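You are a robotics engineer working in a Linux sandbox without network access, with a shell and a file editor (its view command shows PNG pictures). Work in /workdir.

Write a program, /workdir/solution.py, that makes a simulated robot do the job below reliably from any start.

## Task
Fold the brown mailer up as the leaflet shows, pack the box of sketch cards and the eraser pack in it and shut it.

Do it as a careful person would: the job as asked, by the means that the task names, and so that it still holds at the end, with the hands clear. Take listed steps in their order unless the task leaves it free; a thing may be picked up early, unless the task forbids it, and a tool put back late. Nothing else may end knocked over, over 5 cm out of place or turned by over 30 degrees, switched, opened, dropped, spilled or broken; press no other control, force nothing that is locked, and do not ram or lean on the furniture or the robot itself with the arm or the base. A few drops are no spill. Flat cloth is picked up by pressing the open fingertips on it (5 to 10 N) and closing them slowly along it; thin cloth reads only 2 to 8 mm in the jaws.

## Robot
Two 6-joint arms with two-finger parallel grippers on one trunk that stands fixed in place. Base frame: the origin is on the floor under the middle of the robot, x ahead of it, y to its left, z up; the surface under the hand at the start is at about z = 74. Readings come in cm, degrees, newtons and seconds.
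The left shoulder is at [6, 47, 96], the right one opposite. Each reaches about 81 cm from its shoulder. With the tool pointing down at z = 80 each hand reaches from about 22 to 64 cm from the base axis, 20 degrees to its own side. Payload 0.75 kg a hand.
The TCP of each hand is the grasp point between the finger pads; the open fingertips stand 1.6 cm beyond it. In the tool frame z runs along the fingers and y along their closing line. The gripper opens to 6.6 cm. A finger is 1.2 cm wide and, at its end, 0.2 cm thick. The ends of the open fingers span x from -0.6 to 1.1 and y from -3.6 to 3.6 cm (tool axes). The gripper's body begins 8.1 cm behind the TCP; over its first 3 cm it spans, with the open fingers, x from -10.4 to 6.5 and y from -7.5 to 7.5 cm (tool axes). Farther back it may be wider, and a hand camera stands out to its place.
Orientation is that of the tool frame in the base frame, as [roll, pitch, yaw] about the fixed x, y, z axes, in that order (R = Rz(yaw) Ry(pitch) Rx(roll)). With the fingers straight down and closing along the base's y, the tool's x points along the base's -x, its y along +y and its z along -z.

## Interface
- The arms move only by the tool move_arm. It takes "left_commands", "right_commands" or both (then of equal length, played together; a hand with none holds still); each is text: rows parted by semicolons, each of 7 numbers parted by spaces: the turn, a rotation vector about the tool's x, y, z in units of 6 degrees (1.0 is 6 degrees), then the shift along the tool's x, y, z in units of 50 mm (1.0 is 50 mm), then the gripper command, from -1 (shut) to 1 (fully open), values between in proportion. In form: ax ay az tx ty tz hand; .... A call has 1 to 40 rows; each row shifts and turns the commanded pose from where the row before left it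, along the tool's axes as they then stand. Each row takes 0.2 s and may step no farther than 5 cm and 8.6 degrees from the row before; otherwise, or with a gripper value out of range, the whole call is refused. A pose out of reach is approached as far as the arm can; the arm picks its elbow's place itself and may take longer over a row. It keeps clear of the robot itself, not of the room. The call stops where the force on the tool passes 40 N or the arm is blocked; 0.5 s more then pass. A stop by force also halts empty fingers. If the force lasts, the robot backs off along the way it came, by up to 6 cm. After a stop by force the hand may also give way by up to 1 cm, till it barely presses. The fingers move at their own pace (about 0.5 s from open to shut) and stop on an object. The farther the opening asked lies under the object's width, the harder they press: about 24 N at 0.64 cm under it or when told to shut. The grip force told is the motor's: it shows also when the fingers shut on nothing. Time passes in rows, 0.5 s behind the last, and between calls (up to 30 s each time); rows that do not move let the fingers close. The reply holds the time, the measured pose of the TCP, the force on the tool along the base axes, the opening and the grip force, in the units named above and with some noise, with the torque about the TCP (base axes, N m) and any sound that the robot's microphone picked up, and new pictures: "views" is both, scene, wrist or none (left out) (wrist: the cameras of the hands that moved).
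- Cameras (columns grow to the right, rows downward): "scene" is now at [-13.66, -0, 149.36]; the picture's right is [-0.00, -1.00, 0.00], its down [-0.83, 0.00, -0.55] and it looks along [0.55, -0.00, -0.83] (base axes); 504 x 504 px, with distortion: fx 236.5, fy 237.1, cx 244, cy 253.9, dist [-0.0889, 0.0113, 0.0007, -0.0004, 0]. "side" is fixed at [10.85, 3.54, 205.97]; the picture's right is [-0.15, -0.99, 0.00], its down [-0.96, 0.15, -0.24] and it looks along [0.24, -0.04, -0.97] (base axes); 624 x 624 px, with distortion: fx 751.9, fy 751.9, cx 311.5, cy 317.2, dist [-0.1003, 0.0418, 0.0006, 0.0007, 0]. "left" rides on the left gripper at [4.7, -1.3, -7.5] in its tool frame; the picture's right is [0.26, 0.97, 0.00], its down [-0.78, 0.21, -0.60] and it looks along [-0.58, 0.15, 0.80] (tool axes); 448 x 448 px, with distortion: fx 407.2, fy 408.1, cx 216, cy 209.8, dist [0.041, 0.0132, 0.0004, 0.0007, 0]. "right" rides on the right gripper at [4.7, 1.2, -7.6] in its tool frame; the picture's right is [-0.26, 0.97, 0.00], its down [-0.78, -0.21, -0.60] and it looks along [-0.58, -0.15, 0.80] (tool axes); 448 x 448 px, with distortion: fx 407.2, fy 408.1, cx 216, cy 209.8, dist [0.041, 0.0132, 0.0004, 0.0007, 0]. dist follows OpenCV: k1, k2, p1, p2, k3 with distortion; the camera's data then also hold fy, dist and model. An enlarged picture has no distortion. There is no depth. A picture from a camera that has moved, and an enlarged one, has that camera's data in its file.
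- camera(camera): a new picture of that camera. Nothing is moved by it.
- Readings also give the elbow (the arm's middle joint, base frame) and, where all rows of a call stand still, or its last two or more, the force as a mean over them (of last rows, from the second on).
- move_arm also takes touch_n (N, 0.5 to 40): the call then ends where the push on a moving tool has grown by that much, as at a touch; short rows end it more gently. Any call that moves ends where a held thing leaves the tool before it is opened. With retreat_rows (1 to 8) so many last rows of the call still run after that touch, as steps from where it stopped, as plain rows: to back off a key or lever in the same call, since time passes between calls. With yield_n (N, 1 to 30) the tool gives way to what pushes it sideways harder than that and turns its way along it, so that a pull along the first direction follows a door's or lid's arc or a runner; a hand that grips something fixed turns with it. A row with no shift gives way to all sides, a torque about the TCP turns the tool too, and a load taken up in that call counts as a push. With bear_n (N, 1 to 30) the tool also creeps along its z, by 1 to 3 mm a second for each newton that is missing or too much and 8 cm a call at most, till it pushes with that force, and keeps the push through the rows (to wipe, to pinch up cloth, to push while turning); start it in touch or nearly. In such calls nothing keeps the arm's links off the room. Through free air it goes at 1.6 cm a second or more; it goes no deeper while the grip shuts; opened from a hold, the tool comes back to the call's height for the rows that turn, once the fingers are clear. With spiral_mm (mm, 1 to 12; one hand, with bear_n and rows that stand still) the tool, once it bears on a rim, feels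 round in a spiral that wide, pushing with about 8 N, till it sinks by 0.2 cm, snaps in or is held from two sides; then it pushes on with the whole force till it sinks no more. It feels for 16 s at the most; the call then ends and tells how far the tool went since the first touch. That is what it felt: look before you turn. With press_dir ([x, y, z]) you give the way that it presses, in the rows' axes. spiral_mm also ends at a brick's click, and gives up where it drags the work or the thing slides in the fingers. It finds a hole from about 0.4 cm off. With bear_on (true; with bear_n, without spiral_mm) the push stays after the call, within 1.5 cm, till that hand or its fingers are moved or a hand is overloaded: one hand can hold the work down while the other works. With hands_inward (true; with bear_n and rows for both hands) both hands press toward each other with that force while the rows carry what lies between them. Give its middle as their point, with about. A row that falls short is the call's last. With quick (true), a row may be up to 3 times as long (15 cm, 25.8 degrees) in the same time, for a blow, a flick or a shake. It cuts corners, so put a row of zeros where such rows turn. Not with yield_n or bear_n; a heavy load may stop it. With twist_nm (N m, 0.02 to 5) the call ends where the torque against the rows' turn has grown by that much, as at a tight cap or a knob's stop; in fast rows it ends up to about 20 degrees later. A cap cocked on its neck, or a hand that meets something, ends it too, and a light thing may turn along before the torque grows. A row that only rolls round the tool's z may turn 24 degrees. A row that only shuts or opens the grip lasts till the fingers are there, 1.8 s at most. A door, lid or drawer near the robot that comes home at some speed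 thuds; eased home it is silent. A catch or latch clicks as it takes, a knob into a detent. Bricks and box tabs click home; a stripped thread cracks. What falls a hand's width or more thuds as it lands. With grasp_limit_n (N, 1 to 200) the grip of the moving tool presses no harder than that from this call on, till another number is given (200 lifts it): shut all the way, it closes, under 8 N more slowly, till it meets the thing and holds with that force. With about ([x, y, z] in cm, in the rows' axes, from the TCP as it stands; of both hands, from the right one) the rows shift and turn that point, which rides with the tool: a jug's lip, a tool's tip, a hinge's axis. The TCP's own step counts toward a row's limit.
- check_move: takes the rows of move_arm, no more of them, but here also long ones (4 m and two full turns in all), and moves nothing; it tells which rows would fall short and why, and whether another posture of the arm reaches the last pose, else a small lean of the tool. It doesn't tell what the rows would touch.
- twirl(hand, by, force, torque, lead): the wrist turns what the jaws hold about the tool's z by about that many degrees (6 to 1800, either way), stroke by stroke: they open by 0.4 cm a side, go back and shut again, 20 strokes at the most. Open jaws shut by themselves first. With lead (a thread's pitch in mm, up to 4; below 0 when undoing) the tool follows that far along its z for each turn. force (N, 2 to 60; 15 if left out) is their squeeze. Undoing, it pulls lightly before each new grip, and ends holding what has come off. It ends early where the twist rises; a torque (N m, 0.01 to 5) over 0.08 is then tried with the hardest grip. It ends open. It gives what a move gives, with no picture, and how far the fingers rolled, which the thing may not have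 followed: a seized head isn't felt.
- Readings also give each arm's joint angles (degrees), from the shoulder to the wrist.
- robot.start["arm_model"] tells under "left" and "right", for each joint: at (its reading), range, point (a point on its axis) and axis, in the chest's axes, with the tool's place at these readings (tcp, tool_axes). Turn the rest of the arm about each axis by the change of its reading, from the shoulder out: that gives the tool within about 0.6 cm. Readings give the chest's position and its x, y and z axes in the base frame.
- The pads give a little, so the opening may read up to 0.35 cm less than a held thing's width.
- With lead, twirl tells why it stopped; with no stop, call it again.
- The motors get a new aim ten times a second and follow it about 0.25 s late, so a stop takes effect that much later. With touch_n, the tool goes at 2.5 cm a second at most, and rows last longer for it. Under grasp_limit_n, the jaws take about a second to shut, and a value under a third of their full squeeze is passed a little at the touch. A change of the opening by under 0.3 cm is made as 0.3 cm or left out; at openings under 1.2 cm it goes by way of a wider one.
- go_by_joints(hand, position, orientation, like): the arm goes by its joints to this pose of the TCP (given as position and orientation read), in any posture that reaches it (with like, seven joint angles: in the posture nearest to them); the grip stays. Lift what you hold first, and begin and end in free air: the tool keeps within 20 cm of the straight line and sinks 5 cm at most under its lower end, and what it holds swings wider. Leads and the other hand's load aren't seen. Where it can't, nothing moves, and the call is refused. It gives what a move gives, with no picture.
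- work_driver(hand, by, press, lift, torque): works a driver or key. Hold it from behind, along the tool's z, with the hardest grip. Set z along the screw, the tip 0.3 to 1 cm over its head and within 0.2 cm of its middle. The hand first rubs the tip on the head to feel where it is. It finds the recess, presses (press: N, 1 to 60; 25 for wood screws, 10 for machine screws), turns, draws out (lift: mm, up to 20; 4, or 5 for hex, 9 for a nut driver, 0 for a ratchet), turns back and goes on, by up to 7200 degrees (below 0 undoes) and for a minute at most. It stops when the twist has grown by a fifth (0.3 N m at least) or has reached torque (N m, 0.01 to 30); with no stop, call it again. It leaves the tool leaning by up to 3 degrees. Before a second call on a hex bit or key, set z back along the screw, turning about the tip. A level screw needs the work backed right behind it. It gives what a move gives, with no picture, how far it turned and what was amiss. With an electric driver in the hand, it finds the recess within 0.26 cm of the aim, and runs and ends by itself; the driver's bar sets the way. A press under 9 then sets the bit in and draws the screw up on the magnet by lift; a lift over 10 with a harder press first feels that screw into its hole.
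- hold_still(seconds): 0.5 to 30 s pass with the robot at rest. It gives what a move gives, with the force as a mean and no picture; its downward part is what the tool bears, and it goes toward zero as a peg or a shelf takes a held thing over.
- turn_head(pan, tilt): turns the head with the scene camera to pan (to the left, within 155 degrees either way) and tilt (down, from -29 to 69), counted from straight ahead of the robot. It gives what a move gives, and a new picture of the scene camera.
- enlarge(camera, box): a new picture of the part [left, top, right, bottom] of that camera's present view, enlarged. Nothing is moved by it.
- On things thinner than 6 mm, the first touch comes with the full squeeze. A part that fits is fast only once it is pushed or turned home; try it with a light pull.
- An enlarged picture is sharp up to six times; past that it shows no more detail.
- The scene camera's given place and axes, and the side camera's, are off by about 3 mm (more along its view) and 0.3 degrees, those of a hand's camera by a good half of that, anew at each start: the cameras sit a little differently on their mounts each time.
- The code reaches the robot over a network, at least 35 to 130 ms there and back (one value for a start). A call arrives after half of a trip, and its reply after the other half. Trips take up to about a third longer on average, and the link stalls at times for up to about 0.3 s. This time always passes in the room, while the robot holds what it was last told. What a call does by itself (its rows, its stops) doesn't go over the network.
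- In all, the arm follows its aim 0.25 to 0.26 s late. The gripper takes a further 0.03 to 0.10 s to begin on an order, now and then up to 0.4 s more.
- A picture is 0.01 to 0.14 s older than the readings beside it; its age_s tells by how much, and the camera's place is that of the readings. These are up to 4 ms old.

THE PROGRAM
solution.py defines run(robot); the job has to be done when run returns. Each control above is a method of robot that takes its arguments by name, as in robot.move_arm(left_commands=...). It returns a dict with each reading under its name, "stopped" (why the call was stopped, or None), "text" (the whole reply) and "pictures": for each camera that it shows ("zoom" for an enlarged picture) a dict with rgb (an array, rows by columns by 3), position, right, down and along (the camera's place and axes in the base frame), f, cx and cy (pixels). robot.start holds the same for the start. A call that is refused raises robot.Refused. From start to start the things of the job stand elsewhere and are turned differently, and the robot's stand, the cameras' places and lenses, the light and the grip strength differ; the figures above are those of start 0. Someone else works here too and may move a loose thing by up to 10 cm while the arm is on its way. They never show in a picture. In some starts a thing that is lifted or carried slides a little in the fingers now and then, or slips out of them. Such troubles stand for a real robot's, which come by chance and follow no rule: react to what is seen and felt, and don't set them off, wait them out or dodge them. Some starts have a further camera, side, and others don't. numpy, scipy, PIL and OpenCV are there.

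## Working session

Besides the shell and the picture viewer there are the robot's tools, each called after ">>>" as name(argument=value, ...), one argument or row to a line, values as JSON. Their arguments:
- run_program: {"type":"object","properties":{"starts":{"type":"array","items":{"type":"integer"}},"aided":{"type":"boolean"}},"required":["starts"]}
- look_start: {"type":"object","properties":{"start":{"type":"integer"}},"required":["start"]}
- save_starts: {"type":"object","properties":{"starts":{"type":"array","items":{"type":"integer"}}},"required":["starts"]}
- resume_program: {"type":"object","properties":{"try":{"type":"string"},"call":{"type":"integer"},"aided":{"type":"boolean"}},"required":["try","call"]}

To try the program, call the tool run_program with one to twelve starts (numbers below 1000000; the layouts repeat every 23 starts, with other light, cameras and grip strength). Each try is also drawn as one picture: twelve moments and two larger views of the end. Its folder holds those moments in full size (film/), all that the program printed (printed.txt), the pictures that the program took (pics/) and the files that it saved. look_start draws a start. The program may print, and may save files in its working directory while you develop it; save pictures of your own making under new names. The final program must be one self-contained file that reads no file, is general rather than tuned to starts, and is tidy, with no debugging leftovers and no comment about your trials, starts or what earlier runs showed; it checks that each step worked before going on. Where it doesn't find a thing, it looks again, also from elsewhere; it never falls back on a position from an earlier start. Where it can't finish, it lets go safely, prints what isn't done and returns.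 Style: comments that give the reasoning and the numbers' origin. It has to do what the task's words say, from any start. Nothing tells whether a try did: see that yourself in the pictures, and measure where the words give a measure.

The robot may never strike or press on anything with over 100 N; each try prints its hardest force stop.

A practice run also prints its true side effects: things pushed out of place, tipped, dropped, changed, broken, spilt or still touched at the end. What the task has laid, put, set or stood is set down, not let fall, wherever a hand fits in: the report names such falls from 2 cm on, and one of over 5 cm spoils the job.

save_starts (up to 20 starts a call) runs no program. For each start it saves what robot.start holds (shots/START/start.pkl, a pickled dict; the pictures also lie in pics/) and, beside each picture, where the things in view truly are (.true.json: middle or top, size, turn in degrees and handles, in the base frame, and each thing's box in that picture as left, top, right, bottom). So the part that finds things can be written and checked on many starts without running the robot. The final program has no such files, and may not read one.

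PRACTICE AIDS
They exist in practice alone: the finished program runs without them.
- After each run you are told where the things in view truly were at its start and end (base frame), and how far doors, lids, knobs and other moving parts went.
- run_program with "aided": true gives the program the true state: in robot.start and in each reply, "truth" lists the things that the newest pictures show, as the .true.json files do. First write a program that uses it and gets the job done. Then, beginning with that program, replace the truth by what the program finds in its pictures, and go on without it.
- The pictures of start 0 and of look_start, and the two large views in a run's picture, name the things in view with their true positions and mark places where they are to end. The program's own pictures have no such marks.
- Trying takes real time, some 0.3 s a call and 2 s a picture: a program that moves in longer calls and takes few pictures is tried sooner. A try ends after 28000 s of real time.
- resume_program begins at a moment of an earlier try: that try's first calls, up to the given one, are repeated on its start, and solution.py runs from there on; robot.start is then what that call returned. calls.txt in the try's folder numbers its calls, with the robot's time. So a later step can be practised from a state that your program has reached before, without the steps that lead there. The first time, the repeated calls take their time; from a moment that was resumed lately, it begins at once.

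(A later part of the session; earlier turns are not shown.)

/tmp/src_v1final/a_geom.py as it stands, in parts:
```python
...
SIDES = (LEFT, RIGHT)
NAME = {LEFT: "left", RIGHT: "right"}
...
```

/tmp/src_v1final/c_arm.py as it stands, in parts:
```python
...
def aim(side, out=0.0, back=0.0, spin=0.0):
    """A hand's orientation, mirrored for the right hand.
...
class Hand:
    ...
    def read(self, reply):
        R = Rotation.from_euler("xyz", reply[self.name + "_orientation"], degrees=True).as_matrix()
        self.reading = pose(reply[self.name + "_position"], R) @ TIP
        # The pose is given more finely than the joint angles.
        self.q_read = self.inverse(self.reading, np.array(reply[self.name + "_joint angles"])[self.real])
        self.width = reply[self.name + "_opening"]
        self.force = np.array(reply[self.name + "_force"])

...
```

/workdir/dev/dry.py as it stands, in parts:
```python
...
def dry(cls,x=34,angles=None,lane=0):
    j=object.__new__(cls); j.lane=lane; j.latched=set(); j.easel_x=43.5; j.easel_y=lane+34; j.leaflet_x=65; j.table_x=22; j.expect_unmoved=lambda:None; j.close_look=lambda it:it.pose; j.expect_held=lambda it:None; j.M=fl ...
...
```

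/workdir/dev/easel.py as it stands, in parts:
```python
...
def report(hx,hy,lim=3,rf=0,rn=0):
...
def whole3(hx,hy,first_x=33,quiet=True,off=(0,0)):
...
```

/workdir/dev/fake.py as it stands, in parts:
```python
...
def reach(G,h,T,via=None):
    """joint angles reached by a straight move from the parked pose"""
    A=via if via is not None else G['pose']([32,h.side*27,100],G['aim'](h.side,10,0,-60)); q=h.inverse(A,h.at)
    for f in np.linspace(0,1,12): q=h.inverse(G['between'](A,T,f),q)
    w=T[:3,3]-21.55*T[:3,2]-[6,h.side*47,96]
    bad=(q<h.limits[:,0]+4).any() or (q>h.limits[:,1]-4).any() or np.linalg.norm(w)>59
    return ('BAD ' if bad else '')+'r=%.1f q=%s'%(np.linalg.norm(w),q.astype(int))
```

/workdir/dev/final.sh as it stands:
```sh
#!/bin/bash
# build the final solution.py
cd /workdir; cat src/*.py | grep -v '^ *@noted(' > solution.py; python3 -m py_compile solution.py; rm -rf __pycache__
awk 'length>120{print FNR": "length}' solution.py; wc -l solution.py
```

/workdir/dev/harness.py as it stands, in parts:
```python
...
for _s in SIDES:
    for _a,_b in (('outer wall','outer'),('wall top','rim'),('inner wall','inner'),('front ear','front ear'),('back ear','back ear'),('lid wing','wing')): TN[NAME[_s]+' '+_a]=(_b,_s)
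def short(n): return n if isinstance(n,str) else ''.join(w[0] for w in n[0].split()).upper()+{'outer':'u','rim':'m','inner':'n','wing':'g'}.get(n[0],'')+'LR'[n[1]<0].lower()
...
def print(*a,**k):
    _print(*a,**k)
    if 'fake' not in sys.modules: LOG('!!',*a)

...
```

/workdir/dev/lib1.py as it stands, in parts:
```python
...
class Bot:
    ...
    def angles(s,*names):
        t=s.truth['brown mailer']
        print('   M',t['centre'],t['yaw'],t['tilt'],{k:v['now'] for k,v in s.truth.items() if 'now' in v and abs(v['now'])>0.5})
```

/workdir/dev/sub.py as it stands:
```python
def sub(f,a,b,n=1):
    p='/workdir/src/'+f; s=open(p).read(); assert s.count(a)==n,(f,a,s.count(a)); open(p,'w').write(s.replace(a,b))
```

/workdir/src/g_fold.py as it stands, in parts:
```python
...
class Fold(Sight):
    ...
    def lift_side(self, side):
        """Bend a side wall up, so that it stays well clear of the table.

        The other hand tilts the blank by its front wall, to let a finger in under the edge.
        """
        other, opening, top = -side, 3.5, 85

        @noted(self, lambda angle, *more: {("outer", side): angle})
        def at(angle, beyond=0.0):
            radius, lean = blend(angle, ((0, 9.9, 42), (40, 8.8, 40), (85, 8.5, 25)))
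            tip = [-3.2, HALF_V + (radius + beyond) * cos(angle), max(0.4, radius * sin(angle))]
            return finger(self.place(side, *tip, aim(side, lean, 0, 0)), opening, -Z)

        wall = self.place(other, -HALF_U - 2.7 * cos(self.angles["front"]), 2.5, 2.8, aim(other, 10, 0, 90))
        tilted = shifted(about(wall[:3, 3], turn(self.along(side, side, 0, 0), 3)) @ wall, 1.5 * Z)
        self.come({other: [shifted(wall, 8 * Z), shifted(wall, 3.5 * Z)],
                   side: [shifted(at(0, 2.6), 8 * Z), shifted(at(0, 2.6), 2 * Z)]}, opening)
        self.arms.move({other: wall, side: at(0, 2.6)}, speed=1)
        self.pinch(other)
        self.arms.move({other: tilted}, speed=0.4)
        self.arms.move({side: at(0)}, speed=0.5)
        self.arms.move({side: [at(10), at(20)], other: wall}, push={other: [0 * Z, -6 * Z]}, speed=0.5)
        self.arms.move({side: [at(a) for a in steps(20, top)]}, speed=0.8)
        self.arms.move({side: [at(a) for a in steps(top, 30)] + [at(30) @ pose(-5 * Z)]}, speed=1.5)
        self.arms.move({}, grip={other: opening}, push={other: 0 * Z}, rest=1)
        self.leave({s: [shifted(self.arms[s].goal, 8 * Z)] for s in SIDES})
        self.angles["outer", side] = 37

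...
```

```bash
cd /workdir; cat src/d_vision.py src/d_w_fit.py
```

```text
# ---------------------------------------------------------------------------
# Pictures
# ---------------------------------------------------------------------------

class View:
    """A picture with its lens and the camera's given pose."""

    def __init__(self, picture):
        self.rgb = np.asarray(picture["rgb"])
        self.size = self.rgb.shape[0]
        self.f = np.array([picture["f"], picture.get("fy", picture["f"])], float)
        self.centre = np.array([picture["cx"], picture["cy"]], float)
        self.dist = picture.get("dist")
        axes = np.array([picture["right"], picture["down"], picture["along"]], float).T
        self.given = pose(picture["position"], Rotation.from_matrix(axes).as_matrix())
        self.pose = self.given
        smooth = cv2.GaussianBlur(self.rgb.astype(np.float32), (0, 0), 1.0)
        total = smooth.sum(2) + 12
        self.bright = total / 3
        self.warm = (smooth[..., 0] - smooth[..., 1]) / total      # brown card high, green table low
        self.cool = (smooth[..., 2] - smooth[..., 1]) / total
        self.brown = self.warm - 0.8 * self.cool        # high for card alone: green, grey and white come out alike

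    def pixels(self, Q):
        """Where points in the camera's frame show, by OpenCV's lens model."""
        p = Q[..., :2] / np.maximum(Q[..., 2:], 0.5)
        if self.dist is not None:
            k1, k2, p1, p2, k3 = self.dist
            x, y = p[..., 0], p[..., 1]
            r = np.minimum(x * x + y * y, 2.5)
            gain = 1 + r * (k1 + r * (k2 + r * k3))
            p = np.stack([x * gain + 2 * p1 * x * y + p2 * (r + 2 * x * x),
                          y * gain + 2 * p2 * x * y + p1 * (r + 2 * y * y)], -1)
        return p * self.f + self.centre

    def project(self, points):
        return self.pixels(apply(inv(self.pose), points))

    def sixteenths(self, points, scale=1.0):
        """Pixels in the form that OpenCV draws with."""
        return np.round(np.clip((self.project(points) + 0.5) * scale - 0.5, -5e3, 5e3) * 16).astype(np.int32)

    def covered(self, outlines, scale=1.0):
        """A mask of the pixels that lie within some outlines in space."""
        drawn = np.zeros((round(self.size * scale),) * 2, np.uint8)
        for outline in outlines:
            cv2.fillPoly(drawn, [self.sixteenths(outline, scale)], 1, shift=4)
        return drawn > 0

    def borrowed(self, other, mask):
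        """A mask of another enlarged view from the same place, as it lies in this one."""
        K, L = (np.array([[v.f[0], 0, v.centre[0]], [0, v.f[1], v.centre[1]], [0, 0, 1]]) for v in (self, other))
        H = K @ self.given[:3, :3].T @ other.given[:3, :3] @ np.linalg.inv(L)
        return cv2.warpPerspective(mask.astype(np.uint8), H, (self.size, self.size)) > 0


def sample(image, px):
    """The image's values at some pixels; NaN outside it."""
    px = px.astype(np.float32)
    return cv2.remap(image, px[..., 0], px[..., 1], cv2.INTER_LINEAR,
                     borderMode=cv2.BORDER_CONSTANT, borderValue=(np.nan,) * 4)


def blank_rim():
    """Points along the flat blank's cut edges, with their outward normals."""
    scale, shift = 20, np.array([14, 22])
    mask = np.zeros((45 * scale, 45 * scale), np.uint8)
    outlines = [p.outline for p in PANELS.values()] + SLOTS
    for k, outline in enumerate(outlines):
        cv2.fillPoly(mask, [np.round((outline + shift) * scale * 16).astype(np.int32)], int(k < len(PANELS)), shift=4)

    def card(points):
        cell = np.round((points + shift) * scale).astype(int)
        return mask[cell[:, 1], cell[:, 0]] > 0

    points, normals = [], []
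    for outline in outlines:
        for a, b in zip(outline, np.roll(outline, -1, 0)):
            count = int(norm(b - a) / 0.35)
            if count < 2:
                continue
            along = a + (b - a) * ((np.arange(count) + 0.5) / count)[:, None]
            for n in unit([b[1] - a[1], a[0] - b[0]]) * np.array([[1], [-1]]):
                cut = card(along - 0.15 * n) & ~card(along + 0.15 * n) & ~card(along + 0.3 * n)
                points += list(along[cut])
                normals += [n] * int(cut.sum())
    return lift(np.array(points), CARD), lift(np.array(normals), 0)


RIM_POINTS, RIM_NORMALS = blank_rim()


def warmth_levels(view):
    """The warmth of the table and of the card, as the two clusters of the well lit pixels."""
    values = view.warm[view.bright > 0.5 * np.percentile(view.bright, 70)][::7]
    low, high = np.percentile(values, [3, 97])
    for _ in range(8):
        middle = (low + high) / 2
        low, high = np.median(values[values <= middle]), np.median(values[values > middle])
    return float(low), float(high)


# How things differ from the table in warmth and coolness, as read off pictures of them.
GREY = (0.075, 0.035)       # all that is grey or white: the robot, the leaflet, the box of cards
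BLUE = (-0.12, 0.155)       # the eraser pack


class Palette:
    """The colours of table and card in one camera, from a view of the flat blank; each camera has its own cast."""

    def __init__(self, view):
        lit = view.bright > 0.5 * np.percentile(view.bright, 70)
        table, card = (lit & (np.abs(view.warm - level) < 0.02) for level in warmth_levels(view))
        self.warm, self.cool, self.bright, self.brown = (
            float(np.median(image[table])) for image in (view.warm, view.cool, view.bright, view.brown))
        self.card_brown = float(np.median(view.brown[card])) - self.brown

    def card(self, view):
        """1 where the view shows card (or wood), -1 where not."""
        return np.clip(5 * ((view.brown - self.brown) / self.card_brown - 0.6), -1, 1)

    def tinted(self, view, tint=(0.0, 0.0), within=0.04):
        """The same for a colour that differs from the table's by tint in warmth and coolness."""
        off = np.hypot(view.warm - self.warm - tint[0], view.cool - self.cool - tint[1])
        return np.clip(3 * (1 - off / within), -1, 1)

    def clear(self, view):
        """Where no part of the robot, which is grey or nearly black, hides the work."""
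        light = view.bright / self.bright
        robot = (light < 0.85) & (self.tinted(view, GREY, 0.05) > 0)
        robot |= (light < 0.45) & (self.tinted(view, GREY, 0.09) > 0)       # in the dark, colours are less sure
        robot = cv2.morphologyEx((robot & (self.card(view) < 0)).astype(np.uint8), cv2.MORPH_OPEN, np.ones((7, 7)))
        return cv2.dilate(robot, np.ones((7, 7))) == 0


def match_rim(view, C, reach, levels):
    """Seek the blank's edges within reach pixels of where the pose C (blank in camera) shows them.

    Returns the points on the blank, where they are seen, and the edge's normal there.
    """
    low, high = levels
    P = RIM_POINTS.copy()
    P[((inv(C)[:3, 3] - P) * RIM_NORMALS).sum(1) > 0, 2] = 0       # a cut face that shows ends at the table
    Q = apply(C, P)
    px = view.pixels(Q)
    along = view.pixels(apply(C, P + 0.05 * np.cross(Z, RIM_NORMALS))) - px
    n = along[:, ::-1] * [1, -1] / (np.linalg.norm(along, axis=1)[:, None] + 1e-9)
    n *= np.sign((n * (view.pixels(apply(C, P + 0.05 * RIM_NORMALS)) - px)).sum(1))[:, None]
    shown = (Q[:, 2] > 3) & (px > 3).all(1) & (px < view.size - 3).all(1)
    P, px, n = P[shown], px[shown], n[shown]
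    if not len(P):
        return P, px, n
    steps = np.arange(-reach - 2, reach + 2.1, 0.5)
    line = px[:, None] + steps[None, :, None] * n[:, None]
    warm, bright = sample(view.warm, line), sample(view.bright, line)
    middle, dark = (low + high) / 2, 0.3 * np.percentile(view.bright, 70)
    edge = (warm[:, :-8] > middle) & (warm[:, 8:] < middle) & (warm[:, :-8] - warm[:, 8:] > 0.35 * (high - low)) \
        & (np.minimum(bright[:, :-8], bright[:, 8:]) > dark)
    slope = np.nan_to_num(warm[:, 2:-6] - warm[:, 6:-2]) * edge
    peak = (slope > 0.8 * slope.max(1, keepdims=True)) \
        & (np.abs(np.arange(slope.shape[1]) - slope.argmax(1)[:, None]) < 5)
    offset = (slope * peak * steps[4:-4]).sum(1) / ((slope * peak).sum(1) + 1e-9)
    found = slope.max(1) > 0
    return P[found], (px + offset[:, None] * n)[found], n[found]


def blank_edges(view, M, slide):
    """The edge points of the flat blank in a view, as match_rim gives them, from a guess M of its pose.

    The guess may be slide pixels off: its outline is first slid over the picture, then fitted ever closer.
    """
    C = inv(view.pose) @ M
    levels = low, high = warmth_levels(view)
    seen = np.clip((view.warm - (low + high) / 2) / (high - low) * 3, -1, 1) \
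        * (view.bright > 0.4 * np.percentile(view.bright, 70))
    drawn = np.full((view.size + 2 * slide,) * 2, -1, np.float32)
    for panel in PANELS.values():
        Q = apply(C, lift(panel.outline, CARD))
        if Q[:, 2].min() > 2:
            cv2.fillPoly(drawn, [np.round(np.clip(view.pixels(Q), -5e3, 5e3) + slide).astype(np.int32)], 1)
    score = cv2.matchTemplate(drawn, seen.astype(np.float32), cv2.TM_CCORR)
    dy, dx = np.degrees((np.array(np.unravel_index(score.argmax(), score.shape)) - slide) / view.f[0])
    C = nudge([0, 0, 0, dy, -dx, 0]) @ C
    for reach in (25, 18, 12, 8, 5, 4, 3):
        P, px, n = match_rim(view, C, reach, levels)
        if len(P) < 30:
            return P[:0], px[:0], n[:0]
        Q = apply(C, P)
        fit = least_squares(lambda x: ((view.pixels(apply(nudge(x, Q.mean(0)), Q)) - px) * n).sum(1), np.zeros(6),
                            loss="cauchy", f_scale=max(0.5, reach / 5), x_scale=[1, 1, 1, 3, 3, 3], max_nfev=20)
        C = nudge(fit.x, Q.mean(0)) @ C
    good = np.abs(fit.fun) < 1.5
    return P[good], px[good], n[good]


GRID = 0.4          # cell size of maps of the table
GRID_X, GRID_Y = np.meshgrid(np.arange(-10, 105, GRID), np.arange(-75, 75, GRID), indexing="ij")


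def from_above(view, image, z=TABLE):
    """An image of the view as a map of the plane at height z."""
    return np.nan_to_num(sample(image.astype(np.float32), view.project(np.dstack([GRID_X, GRID_Y, 0 * GRID_X + z]))))


def seek(seen, outlines, yaws):
    """Try a flat shape at every place of a map, and at some turns; a band of 2 cm round it must not show its colour.

    Returns the best pose and its score, which is 1 where all agrees.
    """
    half, best = int(np.linalg.norm(np.vstack(outlines), axis=1).max() / GRID) + 6, (None, -np.inf)
    for yaw in yaws:
        drawn = np.zeros((2 * half + 1,) * 2, np.float32)
        for outline in outlines:
            px = (outline @ turn(Z, yaw)[:2, :2].T / GRID + half)[:, ::-1]
            cv2.fillPoly(drawn, [np.round(px).astype(np.int32)], 1)
        score = cv2.matchTemplate(seen, (2 * drawn - cv2.dilate(drawn, np.ones((11, 11)))) / drawn.sum(), cv2.TM_CCORR)
        cell = tuple(np.add(np.unravel_index(score.argmax(), score.shape), half))
        if score.max() > best[1]:
            best = flat_pose(GRID_X[cell], GRID_Y[cell], TABLE, yaw), float(score.max())
    return best


# ---------------------------------------------------------------------------
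# Fitting the half folded mailer, and the things to be packed, to a picture
# ---------------------------------------------------------------------------

NAMES = list(PANELS)
CREASES = NAMES[1:]
OUTLINES = [(k, PANELS[name].outline) for k, name in enumerate(NAMES)]
CHART_SCALE, CHART_SHIFT = 20, np.array([14, 23])


def chart_of_blank():
    """A map of the flat blank that holds each panel's number, and -1 beside them."""
    chart = np.full((46 * CHART_SCALE,) * 2, -1, np.int16)
    for k, outline in OUTLINES + [(-1, slot) for slot in SLOTS]:
        cv2.fillPoly(chart, [np.round((outline + CHART_SHIFT) * CHART_SCALE * 16).astype(np.int32)], k, shift=4)
    return chart


CHART = chart_of_blank()


def owner(points):
    """The number of the panel that each point of the flat blank belongs to."""
    cell = np.clip((points[..., :2] + CHART_SHIFT) * CHART_SCALE + 0.5, 0, len(CHART) - 1).astype(int)
    return CHART[cell[..., 1], cell[..., 0]]


def mailer_lines():
    """Short pieces of the cut edges (on both faces) and of the creases.

    Each has its panel, its middle, its span, and the normals of the two faces that meet in it.
    """
    pieces = []
    for k, outline in OUTLINES + [(0, slot) for slot in SLOTS]:
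        corners = lift(outline, CARD / 2)
        for a, b in zip(corners, np.roll(corners, -1, 0)):
            count = int(np.ceil(norm(b - a) / 0.8))
            for p in a + (b - a) * ((np.arange(count) + 0.5) / count)[:, None]:
                out = np.cross(unit(b - a), Z)
                out = out if owner(p - 0.1 * out) == k else -out
                beyond = owner(p + 0.1 * out)
                if beyond >= 0 and NAMES[beyond] == PANELS[NAMES[k]].parent:
                    pieces.append((k, p, (b - a) / count, Z, -Z, True))
                elif beyond < 0 or PANELS[NAMES[beyond]].parent != NAMES[k]:
                    pieces += [(k, p + face * CARD / 2, (b - a) / count, face, out, False) for face in (Z, -Z)]
    return [np.array(column) for column in zip(*pieces)]


LINE_PANEL, LINE_MIDDLE, LINE_SPAN, LINE_FACE, LINE_OUT, LINE_IS_CREASE = mailer_lines()


def frames_of(M, angles):
    return M @ np.array(list(panel_frames(angles).values()))


def outlines_of(frames):
    return [apply(frames[k], lift(outline, CARD / 2)) for k, outline in OUTLINES]


def hidden(frames, eye, points):
    """Whether a panel lies between the eye and each point."""
    R, t = frames[:, :3, :3], frames[:, None, :3, 3]
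    start, way = (points - t) @ R, (eye - points) @ R
    share = (CARD / 2 - start[..., 2]) / (way[..., 2] + 1e-9)
    met = owner(start + share[..., None] * way) == np.arange(len(frames))[:, None]
    return (met & (share * np.linalg.norm(eye - points, axis=1) > 0.3)).any(0)


class Evidence:
    """What a view says about a shape: where it has edges of each direction, and where the shape's colour.

    Scores count the cm of edge and the square cm of area that agree with the picture, less those that do not.
    """
    TURNS = 12

    def __init__(self, view, colour, known, point):
        self.view, self.eye, self.known = view, view.pose[:3, 3], known
        self.scale = view.f[0] / apply(inv(view.pose), point)[2]        # pixels to a cm
        self.colour = cv2.resize((colour * known).astype(np.float32), None, fx=0.5, fy=0.5,
                                 interpolation=cv2.INTER_AREA)
        slopes = [[cv2.Sobel(image, cv2.CV_32F, *way) / 8 for way in ((1, 0), (0, 1))]
                  for image in (np.log(view.bright + 10), 3 * view.brown)]
        self.sharp = []
        for a in np.arange(self.TURNS) * 180 / self.TURNS:
            across = np.sqrt(sum((gx * sin(a) - gy * cos(a)) ** 2 for gx, gy in slopes))
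            across = np.maximum(0, across - 0.8 * cv2.GaussianBlur(across, (0, 0), 4))     # drops soft shadows
            # An edge counts up to 0.8, and a line drawn where there is none costs 0.2.
            self.sharp.append(((across / (across + 0.04) - 0.2) * known).astype(np.float32))
        self.soften(1.5)

    def soften(self, pixels):
        self.edges = np.array([cv2.GaussianBlur(image, (0, 0), pixels).ravel() for image in self.sharp])

    def lines(self, ends):
        """The lines are drawn into one image, so that an edge counts once however many of them lie on it."""
        px = self.view.sixteenths(ends)
        turns = np.round(np.arctan2(*(px[:, 1] - px[:, 0]).T[::-1]) / np.pi * self.TURNS) % self.TURNS
        drawn = np.zeros((self.view.size,) * 2, np.uint8)
        for k in np.unique(turns):
            cv2.polylines(drawn, px[turns == k], False, int(k) + 1, 2, shift=4)
        at = np.flatnonzero(drawn > 0)
        return float(self.edges[drawn.ravel()[at] - 1, at].sum()) / self.scale / 2

    def area(self, outlines):
        return float(self.colour[self.view.covered(outlines, 0.5)].sum()) * 4 / self.scale ** 2


def climb(score, x, strides, rounds):
    """Change one number at a time for as long as the score rises; each round halves the strides."""
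    x = np.array(x, float)
    best = score(x)
    for share in 0.5 ** np.arange(rounds):
        for _ in range(6):
            before = best
            for stride in np.diag(strides) * share:
                for way in (stride, -stride):
                    reached = best
                    for _ in range(12):
                        tried = score(x + way)
                        if tried <= best:
                            break
                        x, best = x + way, tried
                    if best > reached:
                        break
            if best < before + 0.3:
                break
    return x, best


def moved(M, x):
    """The pose M, slid by x[0] and x[1] along its own axes and turned by x[2]."""
    return M @ flat_pose(x[0], x[1], 0, x[2])


def mailer_score(evidence, M, angles):
    """How well the lines of the model that face the camera, and its area, agree with the picture."""
    frames = frames_of(M, angles)
    R, t = frames[LINE_PANEL, :3, :3], frames[LINE_PANEL, :3, 3]
    middles, spans = np.einsum("nij,nj->ni", R, LINE_MIDDLE) + t, np.einsum("nij,nj->ni", R, LINE_SPAN)
    sight = np.einsum("nij,ni->nj", R, evidence.eye - middles)
    bent = np.abs([angles.get(name, 0) for name in NAMES]) > 25       # a flatter crease hardly shows
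    shown = (bent[LINE_PANEL] | ~LINE_IS_CREASE) & (((sight * LINE_FACE).sum(1) > 0) | ((sight * LINE_OUT).sum(1) > 0))
    shown[shown] = ~hidden(frames, evidence.eye, middles[shown])
    ends = np.stack([middles - spans / 2, middles + spans / 2], 1)[shown]
    return evidence.lines(ends) + 0.7 * evidence.area(outlines_of(frames))


def fit_pose(evidence, M, angles):
    """The mailer's rough pose, with its creases as they are, and what the score has gained by it."""
    evidence.soften(2.5)
    x, best = climb(lambda x: mailer_score(evidence, moved(M, x), angles), np.zeros(3), [1, 1, 3], 3)
    return moved(M, x), best - mailer_score(evidence, M, angles)


def fit_mailer(evidence, M, expected, creases):
    """The mailer's pose and angles. The creases named may have any angle, the others have changed little."""
    def score(M, angles):
        """Where the picture cannot tell, as for a hidden panel, the expected angle wins."""
        doubts = [(0.06 if name in creases else 0.25) * min(abs(angles[name] - expected[name]), 25) for name in CREASES]
        return mailer_score(evidence, M, angles) - sum(doubts)

    def variants(angles, name, stride):
        """The narrow rim shows too little; it is taken to bend as much as the inner wall."""
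        names = [name, ("rim", name[1])] if name[0] == "inner" else [name]
        return [{**angles, **dict.fromkeys(names, a)} for a in range(-32 if "ear" in name[0] else 0, 106, stride)]

    def refine(M, angles, names, stride):
        x, best = climb(lambda x: score(moved(M, x), {**angles, **dict(zip(names, x[3:]))}),
                        [0, 0, 0] + [angles[name] for name in names],
                        stride * np.array([0.07, 0.07, 0.2] + [1] * len(names)), 2)
        return moved(M, x), {**angles, **dict(zip(names, x[3:]))}, best

    def scan(M, angles):
        """Try the first crease over its whole range, each time with the best angles for the others."""
        evidence.soften(1.5)
        states = variants(angles, creases[0], 5)
        for name in creases[1:]:
            states = [max(variants(state, name, 8), key=partial(score, M)) for state in states]
        states = sorted(states, key=partial(score, M))[-4:] + [angles]
        return max((refine(M, state, creases, 4) for state in states), key=lambda fit: fit[2])[:2]

    angles = expected
    for _ in range(3):
        M, before = fit_pose(evidence, M, angles)[0], angles
        if creases:
            M, angles = scan(M, angles)
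        if max(abs(angles[name] - before[name]) for name in CREASES) < 12:
            break
    for blur, stride in ((1.5, 3), (0.6, 1)):
        evidence.soften(blur)
        M, angles, _ = refine(M, angles, [name for name in CREASES if name[0] != "rim"], stride)
    return M, angles


CORNERS = np.array([(a, b, c) for a in (-0.5, 0.5) for b in (-0.5, 0.5) for c in (0, 1)])
# A box's four sides and its top, each wound round its outward normal.
FACES = np.array([(0, 1, 3, 2), (4, 6, 7, 5), (0, 4, 5, 1), (2, 3, 7, 6), (1, 5, 7, 3)])


def faces_of(A, size, eye):
    """The faces of a small box that are turned to the eye."""
    faces = apply(A, CORNERS * size)[FACES]
    return faces[(np.cross(faces[:, 1] - faces[:, 0], faces[:, 2] - faces[:, 1]) * (eye - faces[:, 0])).sum(1) > 0]


def fit_box(evidence, A, size):
    """A small box's pose on the plane that it lies on, from the guess A, and its score."""
    def score(x):
        faces = faces_of(moved(A, x), size, evidence.eye)
        ends = np.stack([faces, np.roll(faces, -1, 1)], 2).reshape(-1, 2, 3)
        return evidence.lines(ends) + evidence.area(faces)

    x = np.zeros(3)
    for blur, stride in ((3, 0.6), (1, 0.1)):
        evidence.soften(blur)
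        x, best = climb(score, x, stride * np.array([1, 1, 12]), 3)
    return moved(A, x), best
```

```bash
cd /workdir; cp -r src /tmp/src_v2pre; cat > /tmp/chk.py <<'E'
exec(open('/workdir/dev/easel.py').read())
for lane,x in ((0,39.5),(-8.5,38.5)):
    j=dry(Job,x,dict(front=91,back=91),lane=lane)
    for s in SIDES: j.angles['front ear',s]=j.angles['back ear',s]=92
    for s in SIDES:
        print('--',lane,NAME[s]); j.lift_side(s); j.angles.update({("outer", s): 89.5, ("rim", s): 84, ("inner", s): 95})
j=whole3(49,28.5); report(49,28.5,1.5,rf=3,rn=3)
E
echo BEFORE; python3 dev/dry.py < /tmp/chk.py
python3 - <<'E'
exec(open('/workdir/dev/sub.py').read())
sub('g_fold.py','''        The other hand tilts the blank by its front wall, to let a finger in under the edge.
''','''        The other hand tilts the blank by its front wall, to let a finger in under the edge;
        it leans out by 20 degrees, which spares its arm 3 cm of reach.
''')
sub('g_fold.py','2.5, 2.8, aim(other, 10, 0, 90))','2.5, 2.8, aim(other, 20, 0, 90))')
E
echo AFTER; python3 dev/dry.py < /tmp/chk.py
```

```text
BEFORE
-- 0 left
pinch:947<lift_side [4] r:front/f=-0.0@2
lift_side:1516< [4] r:front/f=-0.1@2
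lift_side:1518< [7] r:front/f=-0.1@0 l:Inl/f=-0.3@6
lift_side:1519< [15] l:Inl/f=-0.5@2 r:front/f=-0.0@0
lift_side:1520< [11] r:front/f=-0.0@0 l:Inl/f=-0.5@6
-- 0 right
pinch:947<lift_side [4] l:front/f=-0.0@2
lift_side:1516< [4] l:front/f=-0.1@2
lift_side:1518< [7] l:front/f=-0.1@0 r:Inr/f=-0.2@6
lift_side:1519< [15] l:front/f=-0.0@0 r:Inr/f=-0.5@2
lift_side:1520< [11] l:front/f=-0.0@0 r:Inr/f=-0.5@6
-- -8.5 left
pinch:947<lift_side [4] r:front/f=-0.0@2
lift_side:1516< [4] r:front/f=-0.1@2
lift_side:1518< [8] r:front/f=-0.1@0 l:Inl/f=-0.5@6
lift_side:1519< [15] l:Inl/f=-0.5@2 r:front/f=-0.0@0
lift_side:1520< [11] r:front/f=-0.0@0 l:Inl/f=-0.5@6
-- -8.5 right
pinch:947<lift_side [4] l:front/f=-0.0@2
lift_side:1516< [4] l:front/f=-0.1@2
lift_side:1518< [7] l:front/f=-0.1@0 r:Inr/f=-0.2@6
lift_side:1519< [15] l:front/f=-0.0@0 r:Inr/f=-0.5@2
lift_side:1520< [11] l:front/f=-0.0@0 r:Inr/f=-0.5@6
swing:1438<set_wall [28] l:pitch=13.0@27
swing:1438<set_wall [22] l:pitch=13.0@0
roll_side:1570<whole3 [12] r:limit6=7.1@11
roll_side:1570<whole3 [11] r:limit6=9.6@0
holder 49 28.5
    back set_wall<whole3 hand/holder=-1.2 hand/clips=1.2
    back swing<set_wall hand/holder=-1.8 hand/clips=1.1
    back leave<set_wall hand/holder=0.3 hand/clips=1.2
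    front come<set_wall hand/cup=1.2
    earsleftFB come<fold_ear hand/board=-0.0 neck/board=-1.1
    earsleftFB fold_ear<whole3 fore/board=-1.1 neck/board=-1.1 hand/board=1.2
    earsleftFB sweep<fold_ear fore/board=-0.6 neck/board=-0.6
    wings wings_in<whole3 hand/board=0.6
AFTER
-- 0 left
pinch:947<lift_side [4] r:front/f=-0.0@2
lift_side:1517< [4] r:front/f=-0.1@3
lift_side:1519< [8] r:front/f=-0.1@0 l:Inl/f=-0.5@6
lift_side:1520< [15] l:Inl/f=-0.5@2 r:front/f=-0.0@0
lift_side:1521< [11] r:front/f=-0.0@0 l:Inl/f=-0.5@6
-- 0 right
pinch:947<lift_side [4] l:front/f=-0.0@2
lift_side:1517< [4] l:front/f=-0.1@3
lift_side:1519< [8] l:front/f=-0.1@0 r:Inr/f=-0.5@6
lift_side:1520< [15] l:front/f=-0.0@0 r:Inr/f=-0.5@2
lift_side:1521< [11] l:front/f=-0.0@0 r:Inr/f=-0.5@6
-- -8.5 left
pinch:947<lift_side [4] r:front/f=-0.0@2
lift_side:1517< [4] r:front/f=-0.1@3
lift_side:1519< [8] r:front/f=-0.1@0 l:Inl/f=-0.5@6
lift_side:1520< [15] l:Inl/f=-0.5@2 r:front/f=-0.0@0
lift_side:1521< [11] r:front/f=-0.0@0 l:Inl/f=-0.5@6
-- -8.5 right
pinch:947<lift_side [4] l:front/f=-0.0@2
lift_side:1517< [4] l:front/f=-0.1@3
lift_side:1519< [8] l:front/f=-0.1@0 r:Inr/f=-0.5@6
lift_side:1520< [15] l:front/f=-0.0@0 r:Inr/f=-0.5@2
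lift_side:1521< [11] l:front/f=-0.0@0 r:Inr/f=-0.5@6
swing:1438<set_wall [28] l:pitch=13.0@27
swing:1438<set_wall [22] l:pitch=13.0@0
roll_side:1571<whole3 [12] r:limit6=7.1@11
roll_side:1571<whole3 [11] r:limit6=9.6@0
holder 49 28.5
    back set_wall<whole3 hand/holder=-1.2 hand/clips=1.2
    back swing<set_wall hand/holder=-1.8 hand/clips=1.1
    back leave<set_wall hand/holder=0.3 hand/clips=1.2
    front come<set_wall hand/cup=1.2
    earsleftFB come<fold_ear hand/board=-0.0 neck/board=-1.1
    earsleftFB fold_ear<whole3 fore/board=-1.1 neck/board=-1.1 hand/board=1.2
    earsleftFB sweep<fold_ear fore/board=-0.6 neck/board=-0.6
    wings wings_in<whole3 hand/board=0.6
```

```bash
cd /workdir; dev/final.sh; grep -n -i "noted\|harness\|pickle\|truth\|debug\|start 0\|trial\|open(" solution.py; python3 -m pyflakes solution.py 2>&1 | head; cp solution.py /tmp/final_v2.py; cp -r src /tmp/src_v2final; md5sum solution.py
```

```text
2127 solution.py
433:        """At the start and after a stop, the commanded poses lie up to 1 cm from where they are noted.
python3.13: No module named pyflakes
28dee9f4954de0e9cdef31d37c989a98  solution.py
```

>>> run_program(
  starts=[179,181,182,183,162,165,161,163,164,166,167,168],
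)

```text
start 179: the program ran to its end; ended at 1041 s after 373 calls; force stops 1, the hardest at 40 N; side effects: none; picture: runs/099_start179/film.png
truly, at the start (base frame, cm): brown mailer middle [38.5, -15.8, 74.1], turned -83.0 degrees; box of sketch cards middle [54.2, -39.5, 74.9], turned -97.0 degrees; brown mailer inside top [38.9, -15.7, 74.3], turned -83.0 degrees; eraser pack middle [42.2, 10.2, 74.9], turned -156.0 degrees; brown mailer left inner wall middle [36.3, 2.0, 74.1], turned to 0.0 degrees (shut 90.0, open 0.0); brown mailer left wall top middle [36.6, -0.9, 74.1], turned to 0.0 degrees (shut 90.0, open 0.0); brown mailer right front ear middle [31.6, -28.3, 74.1], turned to -0.0 degrees (shut 90.0, open 0.0); brown mailer left outer wall middle [37.0, -3.9, 74.1], turned to -0.0 degrees (shut 90.0, open 0.0); brown mailer right outer wall middle [40.0, -27.7, 74.1], turned to -0.0 degrees (shut 90.0, open 0.0); brown mailer right wall top middle [40.4, -30.7, 74.1], turned to 0.0 degrees (shut 90.0, open 0.0); brown mailer front wall middle [30.0, -16.9, 74.1], turned to 0.0 degrees (shut 90.0, open 0.0); brown mailer left front ear middle [28.7, -5.4, 74.1], turned to -0.0 degrees (shut 90.0, open 0.0); brown mailer right inner wall middle [40.7, -33.6, 74.1], turned to 0.0 degrees (shut 90.0, open 0.0); brown mailer left back ear middle [45.4, -3.3, 74.1], turned to 0.0 degrees (shut 90.0, open 0.0); brown mailer right back ear middle [48.3, -26.2, 74.1], turned to 0.0 degrees (shut 90.0, open 0.0); brown mailer back wall middle [47.0, -14.7, 74.1], turned to -0.0 degrees (shut 90.0, open 0.0)
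truly, at the end (base frame, cm): brown mailer middle [48.0, -1.5, 74.1], turned -89.0 degrees; box of sketch cards middle [49.0, -4.2, 75.2], turned 2.0 degrees; brown mailer inside top [48.4, -1.5, 74.3], turned -89.0 degrees; eraser pack middle [48.2, 1.8, 75.2], turned 0.0 degrees; stump cup middle [39.0, 31.0, 77.0], turned -80.0 degrees; board clip middle [50.8, 24.5, 77.9], turned -90.0 degrees; board clip middle [50.8, 32.5, 77.9], turned -90.0 degrees; brown mailer right wall top middle [48.1, -10.5, 79.5], turned to 87.9 degrees (shut 90.0, open 0.0); drawing board middle [58.0, 28.5, 82.2], turned -90.0 degrees; brown mailer right front ear middle [44.8, -10.5, 76.7], turned to 89.5 degrees (shut 90.0, open 0.0); brown mailer left wall top middle [48.0, 7.5, 79.5], turned to 87.5 degrees (shut 90.0, open 0.0); brown mailer right outer wall middle [48.1, -10.8, 76.8], turned to 89.5 degrees (shut 90.0, open 0.0); brown mailer right lid wing middle [48.1, -9.7, 77.3], turned to 88.8 degrees (shut 90.0, open 0.0); brown mailer right inner wall middle [48.1, -10.1, 76.9], turned to 91.4 degrees (shut 90.0, open 0.0); brown mailer left front ear middle [44.6, 7.5, 76.7], turned to 89.5 degrees (shut 90.0, open 0.0); board holder middle [54.0, 28.5, 76.0], turned -90.0 degrees
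truly, parts that move: brown mailer left inner wall turns from 90 (shut) to 0 (open) degrees: 0 at the start, 0 to 111.9 on the way, 91.8 at the end; brown mailer left wall top turns from 90 (shut) to 0 (open) degrees: 0 at the start, 0 to 99.2 on the way, 87.5 at the end; brown mailer right front ear turns from 90 (shut) to 0 (open) degrees: -0 at the start, -45.6 to 172 on the way, 89.5 at the end; brown mailer left outer wall turns from 90 (shut) to 0 (open) degrees: -0 at the start, -0 to 90.5 on the way, 89.5 at the end; brown mailer right outer wall turns from 90 (shut) to 0 (open) degrees: -0 at the start, -0.1 to 90.5 on the way, 89.5 at the end; brown mailer right wall top turns from 90 (shut) to 0 (open) degrees: 0 at the start, 0 to 99.3 on the way, 87.9 at the end; brown mailer front wall turns from 90 (shut) to 0 (open) degrees: 0 at the start, 0 to 153.7 on the way, 89.4 at the end; brown mailer left front ear turns from 90 (shut) to 0 (open) degrees: -0 at the start, -45.9 to 172 on the way, 89.5 at the end
Looking again, as a move was cut short: stopped in row 17 (right hand): the held thing left the tool; the commanded pose is now the measured one.
Looking again, as a move was cut short: stopped in row 1 (right hand): the force on the tool passed its limit at 40 N (the readings are from after the stop); the commanded pose is now the measured one.
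Looking again, as a move was cut short: stopped in row 21 (left hand): the held thing left the tool; the commanded pose is now the measured one.
The mailer is folded, packed and shut.

start 181: the program ran to its end; ended at 1077 s after 385 calls; force stops 0; side effects: none; picture: runs/099_start181/film.png
truly, at the start (base frame, cm): brown mailer middle [32.4, -17.8, 74.1], turned -63.0 degrees; box of sketch cards middle [54.9, -38.7, 74.9], turned 84.0 degrees; brown mailer inside top [32.7, -17.7, 74.3], turned -63.0 degrees; eraser pack middle [50.8, 5.9, 74.9], turned -161.0 degrees; brown mailer left back ear middle [34.7, -3.7, 74.1], turned to 0.0 degrees (shut 90.0, open 0.0); brown mailer left lid wing middle [43.1, -1.1, 74.1], turned to 0.0 degrees (shut 90.0, open 0.0); brown mailer left inner wall middle [24.3, -1.8, 74.1], turned to 0.0 degrees (shut 90.0, open 0.0); brown mailer left wall top middle [25.6, -4.5, 74.1], turned to 0.0 degrees (shut 90.0, open 0.0); brown mailer right inner wall middle [40.4, -33.8, 74.1], turned to 0.0 degrees (shut 90.0, open 0.0); brown mailer right wall top middle [39.1, -31.2, 74.1], turned to 0.0 degrees (shut 90.0, open 0.0); brown mailer left outer wall middle [27.0, -7.1, 74.1], turned to -0.0 degrees (shut 90.0, open 0.0); brown mailer right outer wall middle [37.8, -28.6, 74.1], turned to -0.0 degrees (shut 90.0, open 0.0); brown mailer right front ear middle [30.1, -32.0, 74.1], turned to -0.0 degrees (shut 90.0, open 0.0); brown mailer right back ear middle [45.1, -24.4, 74.1], turned to 0.0 degrees (shut 90.0, open 0.0); brown mailer back wall middle [40.0, -14.0, 74.1], turned to -0.0 degrees (shut 90.0, open 0.0); brown mailer lid middle [47.5, -10.2, 74.1], turned to -0.0 degrees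 (shut 90.0, open 0.0)
truly, at the end (base frame, cm): brown mailer middle [47.7, -1.6, 74.1], turned -89.0 degrees; box of sketch cards middle [48.2, -4.1, 75.2], turned -179.0 degrees; brown mailer inside top [48.1, -1.6, 74.3], turned -89.0 degrees; eraser pack middle [48.0, 1.8, 75.2], turned -179.0 degrees; stump cup middle [34.0, 36.0, 77.0], turned -80.0 degrees; board clip middle [45.8, 29.5, 77.9], turned -90.0 degrees; board clip middle [45.8, 37.5, 77.9], turned -90.0 degrees; drawing board middle [53.0, 33.5, 82.2], turned -90.0 degrees; board holder middle [49.0, 33.5, 76.0], turned -90.0 degrees; brown mailer right wall top middle [47.9, -10.6, 79.5], turned to 87.7 degrees (shut 90.0, open 0.0); brown mailer right front ear middle [44.6, -10.7, 76.7], turned to 89.5 degrees (shut 90.0, open 0.0); brown mailer left wall top middle [47.6, 7.4, 79.5], turned to 87.8 degrees (shut 90.0, open 0.0); brown mailer left front ear middle [44.2, 7.3, 76.7], turned to 89.5 degrees (shut 90.0, open 0.0); brown mailer right outer wall middle [47.9, -11.0, 76.8], turned to 89.5 degrees (shut 90.0, open 0.0); brown mailer right lid wing middle [47.9, -9.9, 77.3], turned to 88.8 degrees (shut 90.0, open 0.0); brown mailer right inner wall middle [47.9, -10.3, 76.9], turned to 91.5 degrees (shut 90.0, open 0.0)
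truly, parts that move: brown mailer left back ear turns from 90 (shut) to 0 (open) degrees: 0 at the start, -47.9 to 172 on the way, 89.7 at the end; brown mailer left lid wing turns from 90 (shut) to 0 (open) degrees: 0 at the start, 0 to 88.4 on the way, 88.1 at the end; brown mailer left inner wall turns from 90 (shut) to 0 (open) degrees: 0 at the start, 0 to 113.3 on the way, 92.1 at the end; brown mailer left wall top turns from 90 (shut) to 0 (open) degrees: 0 at the start, 0 to 98.8 on the way, 87.8 at the end; brown mailer right inner wall turns from 90 (shut) to 0 (open) degrees: 0 at the start, 0 to 112 on the way, 91.5 at the end; brown mailer right wall top turns from 90 (shut) to 0 (open) degrees: 0 at the start, 0 to 98.8 on the way, 87.7 at the end; brown mailer left outer wall turns from 90 (shut) to 0 (open) degrees: -0 at the start, -0.1 to 90.6 on the way, 90.2 at the end; brown mailer right outer wall turns from 90 (shut) to 0 (open) degrees: -0 at the start, -0 to 90.6 on the way, 89.5 at the end
Looking again, as a hand has no hold of the board.
Looking again, as the left hand did not get where it was meant to.
The mailer is folded, packed and shut.

start 182: the program ran to its end; ended at 140 s after 89 calls; force stops 0; side effects: none; picture: runs/099_start182/film.png
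truly, at the start (base frame, cm): brown mailer middle [31.1, -8.9, 74.1], turned -95.0 degrees; box of sketch cards middle [63.9, -36.9, 74.9], turned 152.0 degrees; brown mailer inside top [31.5, -8.9, 74.3], turned -95.0 degrees; eraser pack middle [56.6, 12.4, 74.9], turned -122.0 degrees; easel base middle [40.5, 60.0, 75.0], turned -90.0 degrees; easel side middle [47.5, 80.5, 82.1], turned -90.0 degrees; pencil ledge middle [26.5, 58.0, 75.1], turned -90.0 degrees; cross rail middle [37.5, 84.5, 76.2], turned -90.0 degrees; cross rail middle [32.5, 84.5, 76.2], turned -90.0 degrees; slotted rack middle [42.5, 84.5, 74.9], turned -90.0 degrees; easel side middle [47.5, 88.5, 82.1], turned -90.0 degrees; brown mailer right back ear middle [38.6, -21.1, 74.1], turned to 0.0 degrees (shut 90.0, open 0.0); brown mailer right wall top middle [29.9, -23.8, 74.1], turned to 0.0 degrees (shut 90.0, open 0.0); brown mailer right inner wall middle [29.6, -26.7, 74.1], turned to 0.0 degrees (shut 90.0, open 0.0); brown mailer right outer wall middle [30.1, -20.8, 74.1], turned to -0.0 degrees (shut 90.0, open 0.0); brown mailer right lid wing middle [47.3, -20.3, 74.1], turned to 0.0 degrees (shut 90.0, open 0.0)
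truly, at the end (base frame, cm): brown mailer middle [31.1, -8.9, 74.1], turned -95.0 degrees; box of sketch cards middle [68.4, -30.5, 74.9], turned 152.0 degrees; brown mailer inside top [31.5, -8.9, 74.3], turned -95.0 degrees; eraser pack middle [56.6, 12.4, 74.9], turned -122.0 degrees; stump cup middle [34.0, 36.0, 77.0], turned -80.0 degrees; board clip middle [45.8, 29.5, 77.9], turned -90.0 degrees; brown mailer right inner wall middle [29.6, -26.7, 74.1], turned to 0.0 degrees (shut 90.0, open 0.0); brown mailer right wall top middle [29.9, -23.8, 74.1], turned to 0.0 degrees (shut 90.0, open 0.0); brown mailer right outer wall middle [30.1, -20.8, 74.1], turned to -0.0 degrees (shut 90.0, open 0.0); drawing board middle [53.0, 33.5, 82.2], turned -90.0 degrees; board clip middle [45.8, 37.5, 77.9], turned -90.0 degrees; brown mailer right back ear middle [38.6, -21.1, 74.1], turned to 0.0 degrees (shut 90.0, open 0.0); brown mailer right front ear middle [21.8, -19.7, 74.1], turned to -0.0 degrees (shut 90.0, open 0.0); brown mailer right lid wing middle [47.3, -20.3, 74.1], turned to 0.0 degrees (shut 90.0, open 0.0); board holder middle [49.0, 33.5, 76.0], turned -90.0 degrees; brown mailer left inner wall middle [32.5, 9.0, 74.1], turned to 0.0 degrees (shut 90.0, open 0.0)
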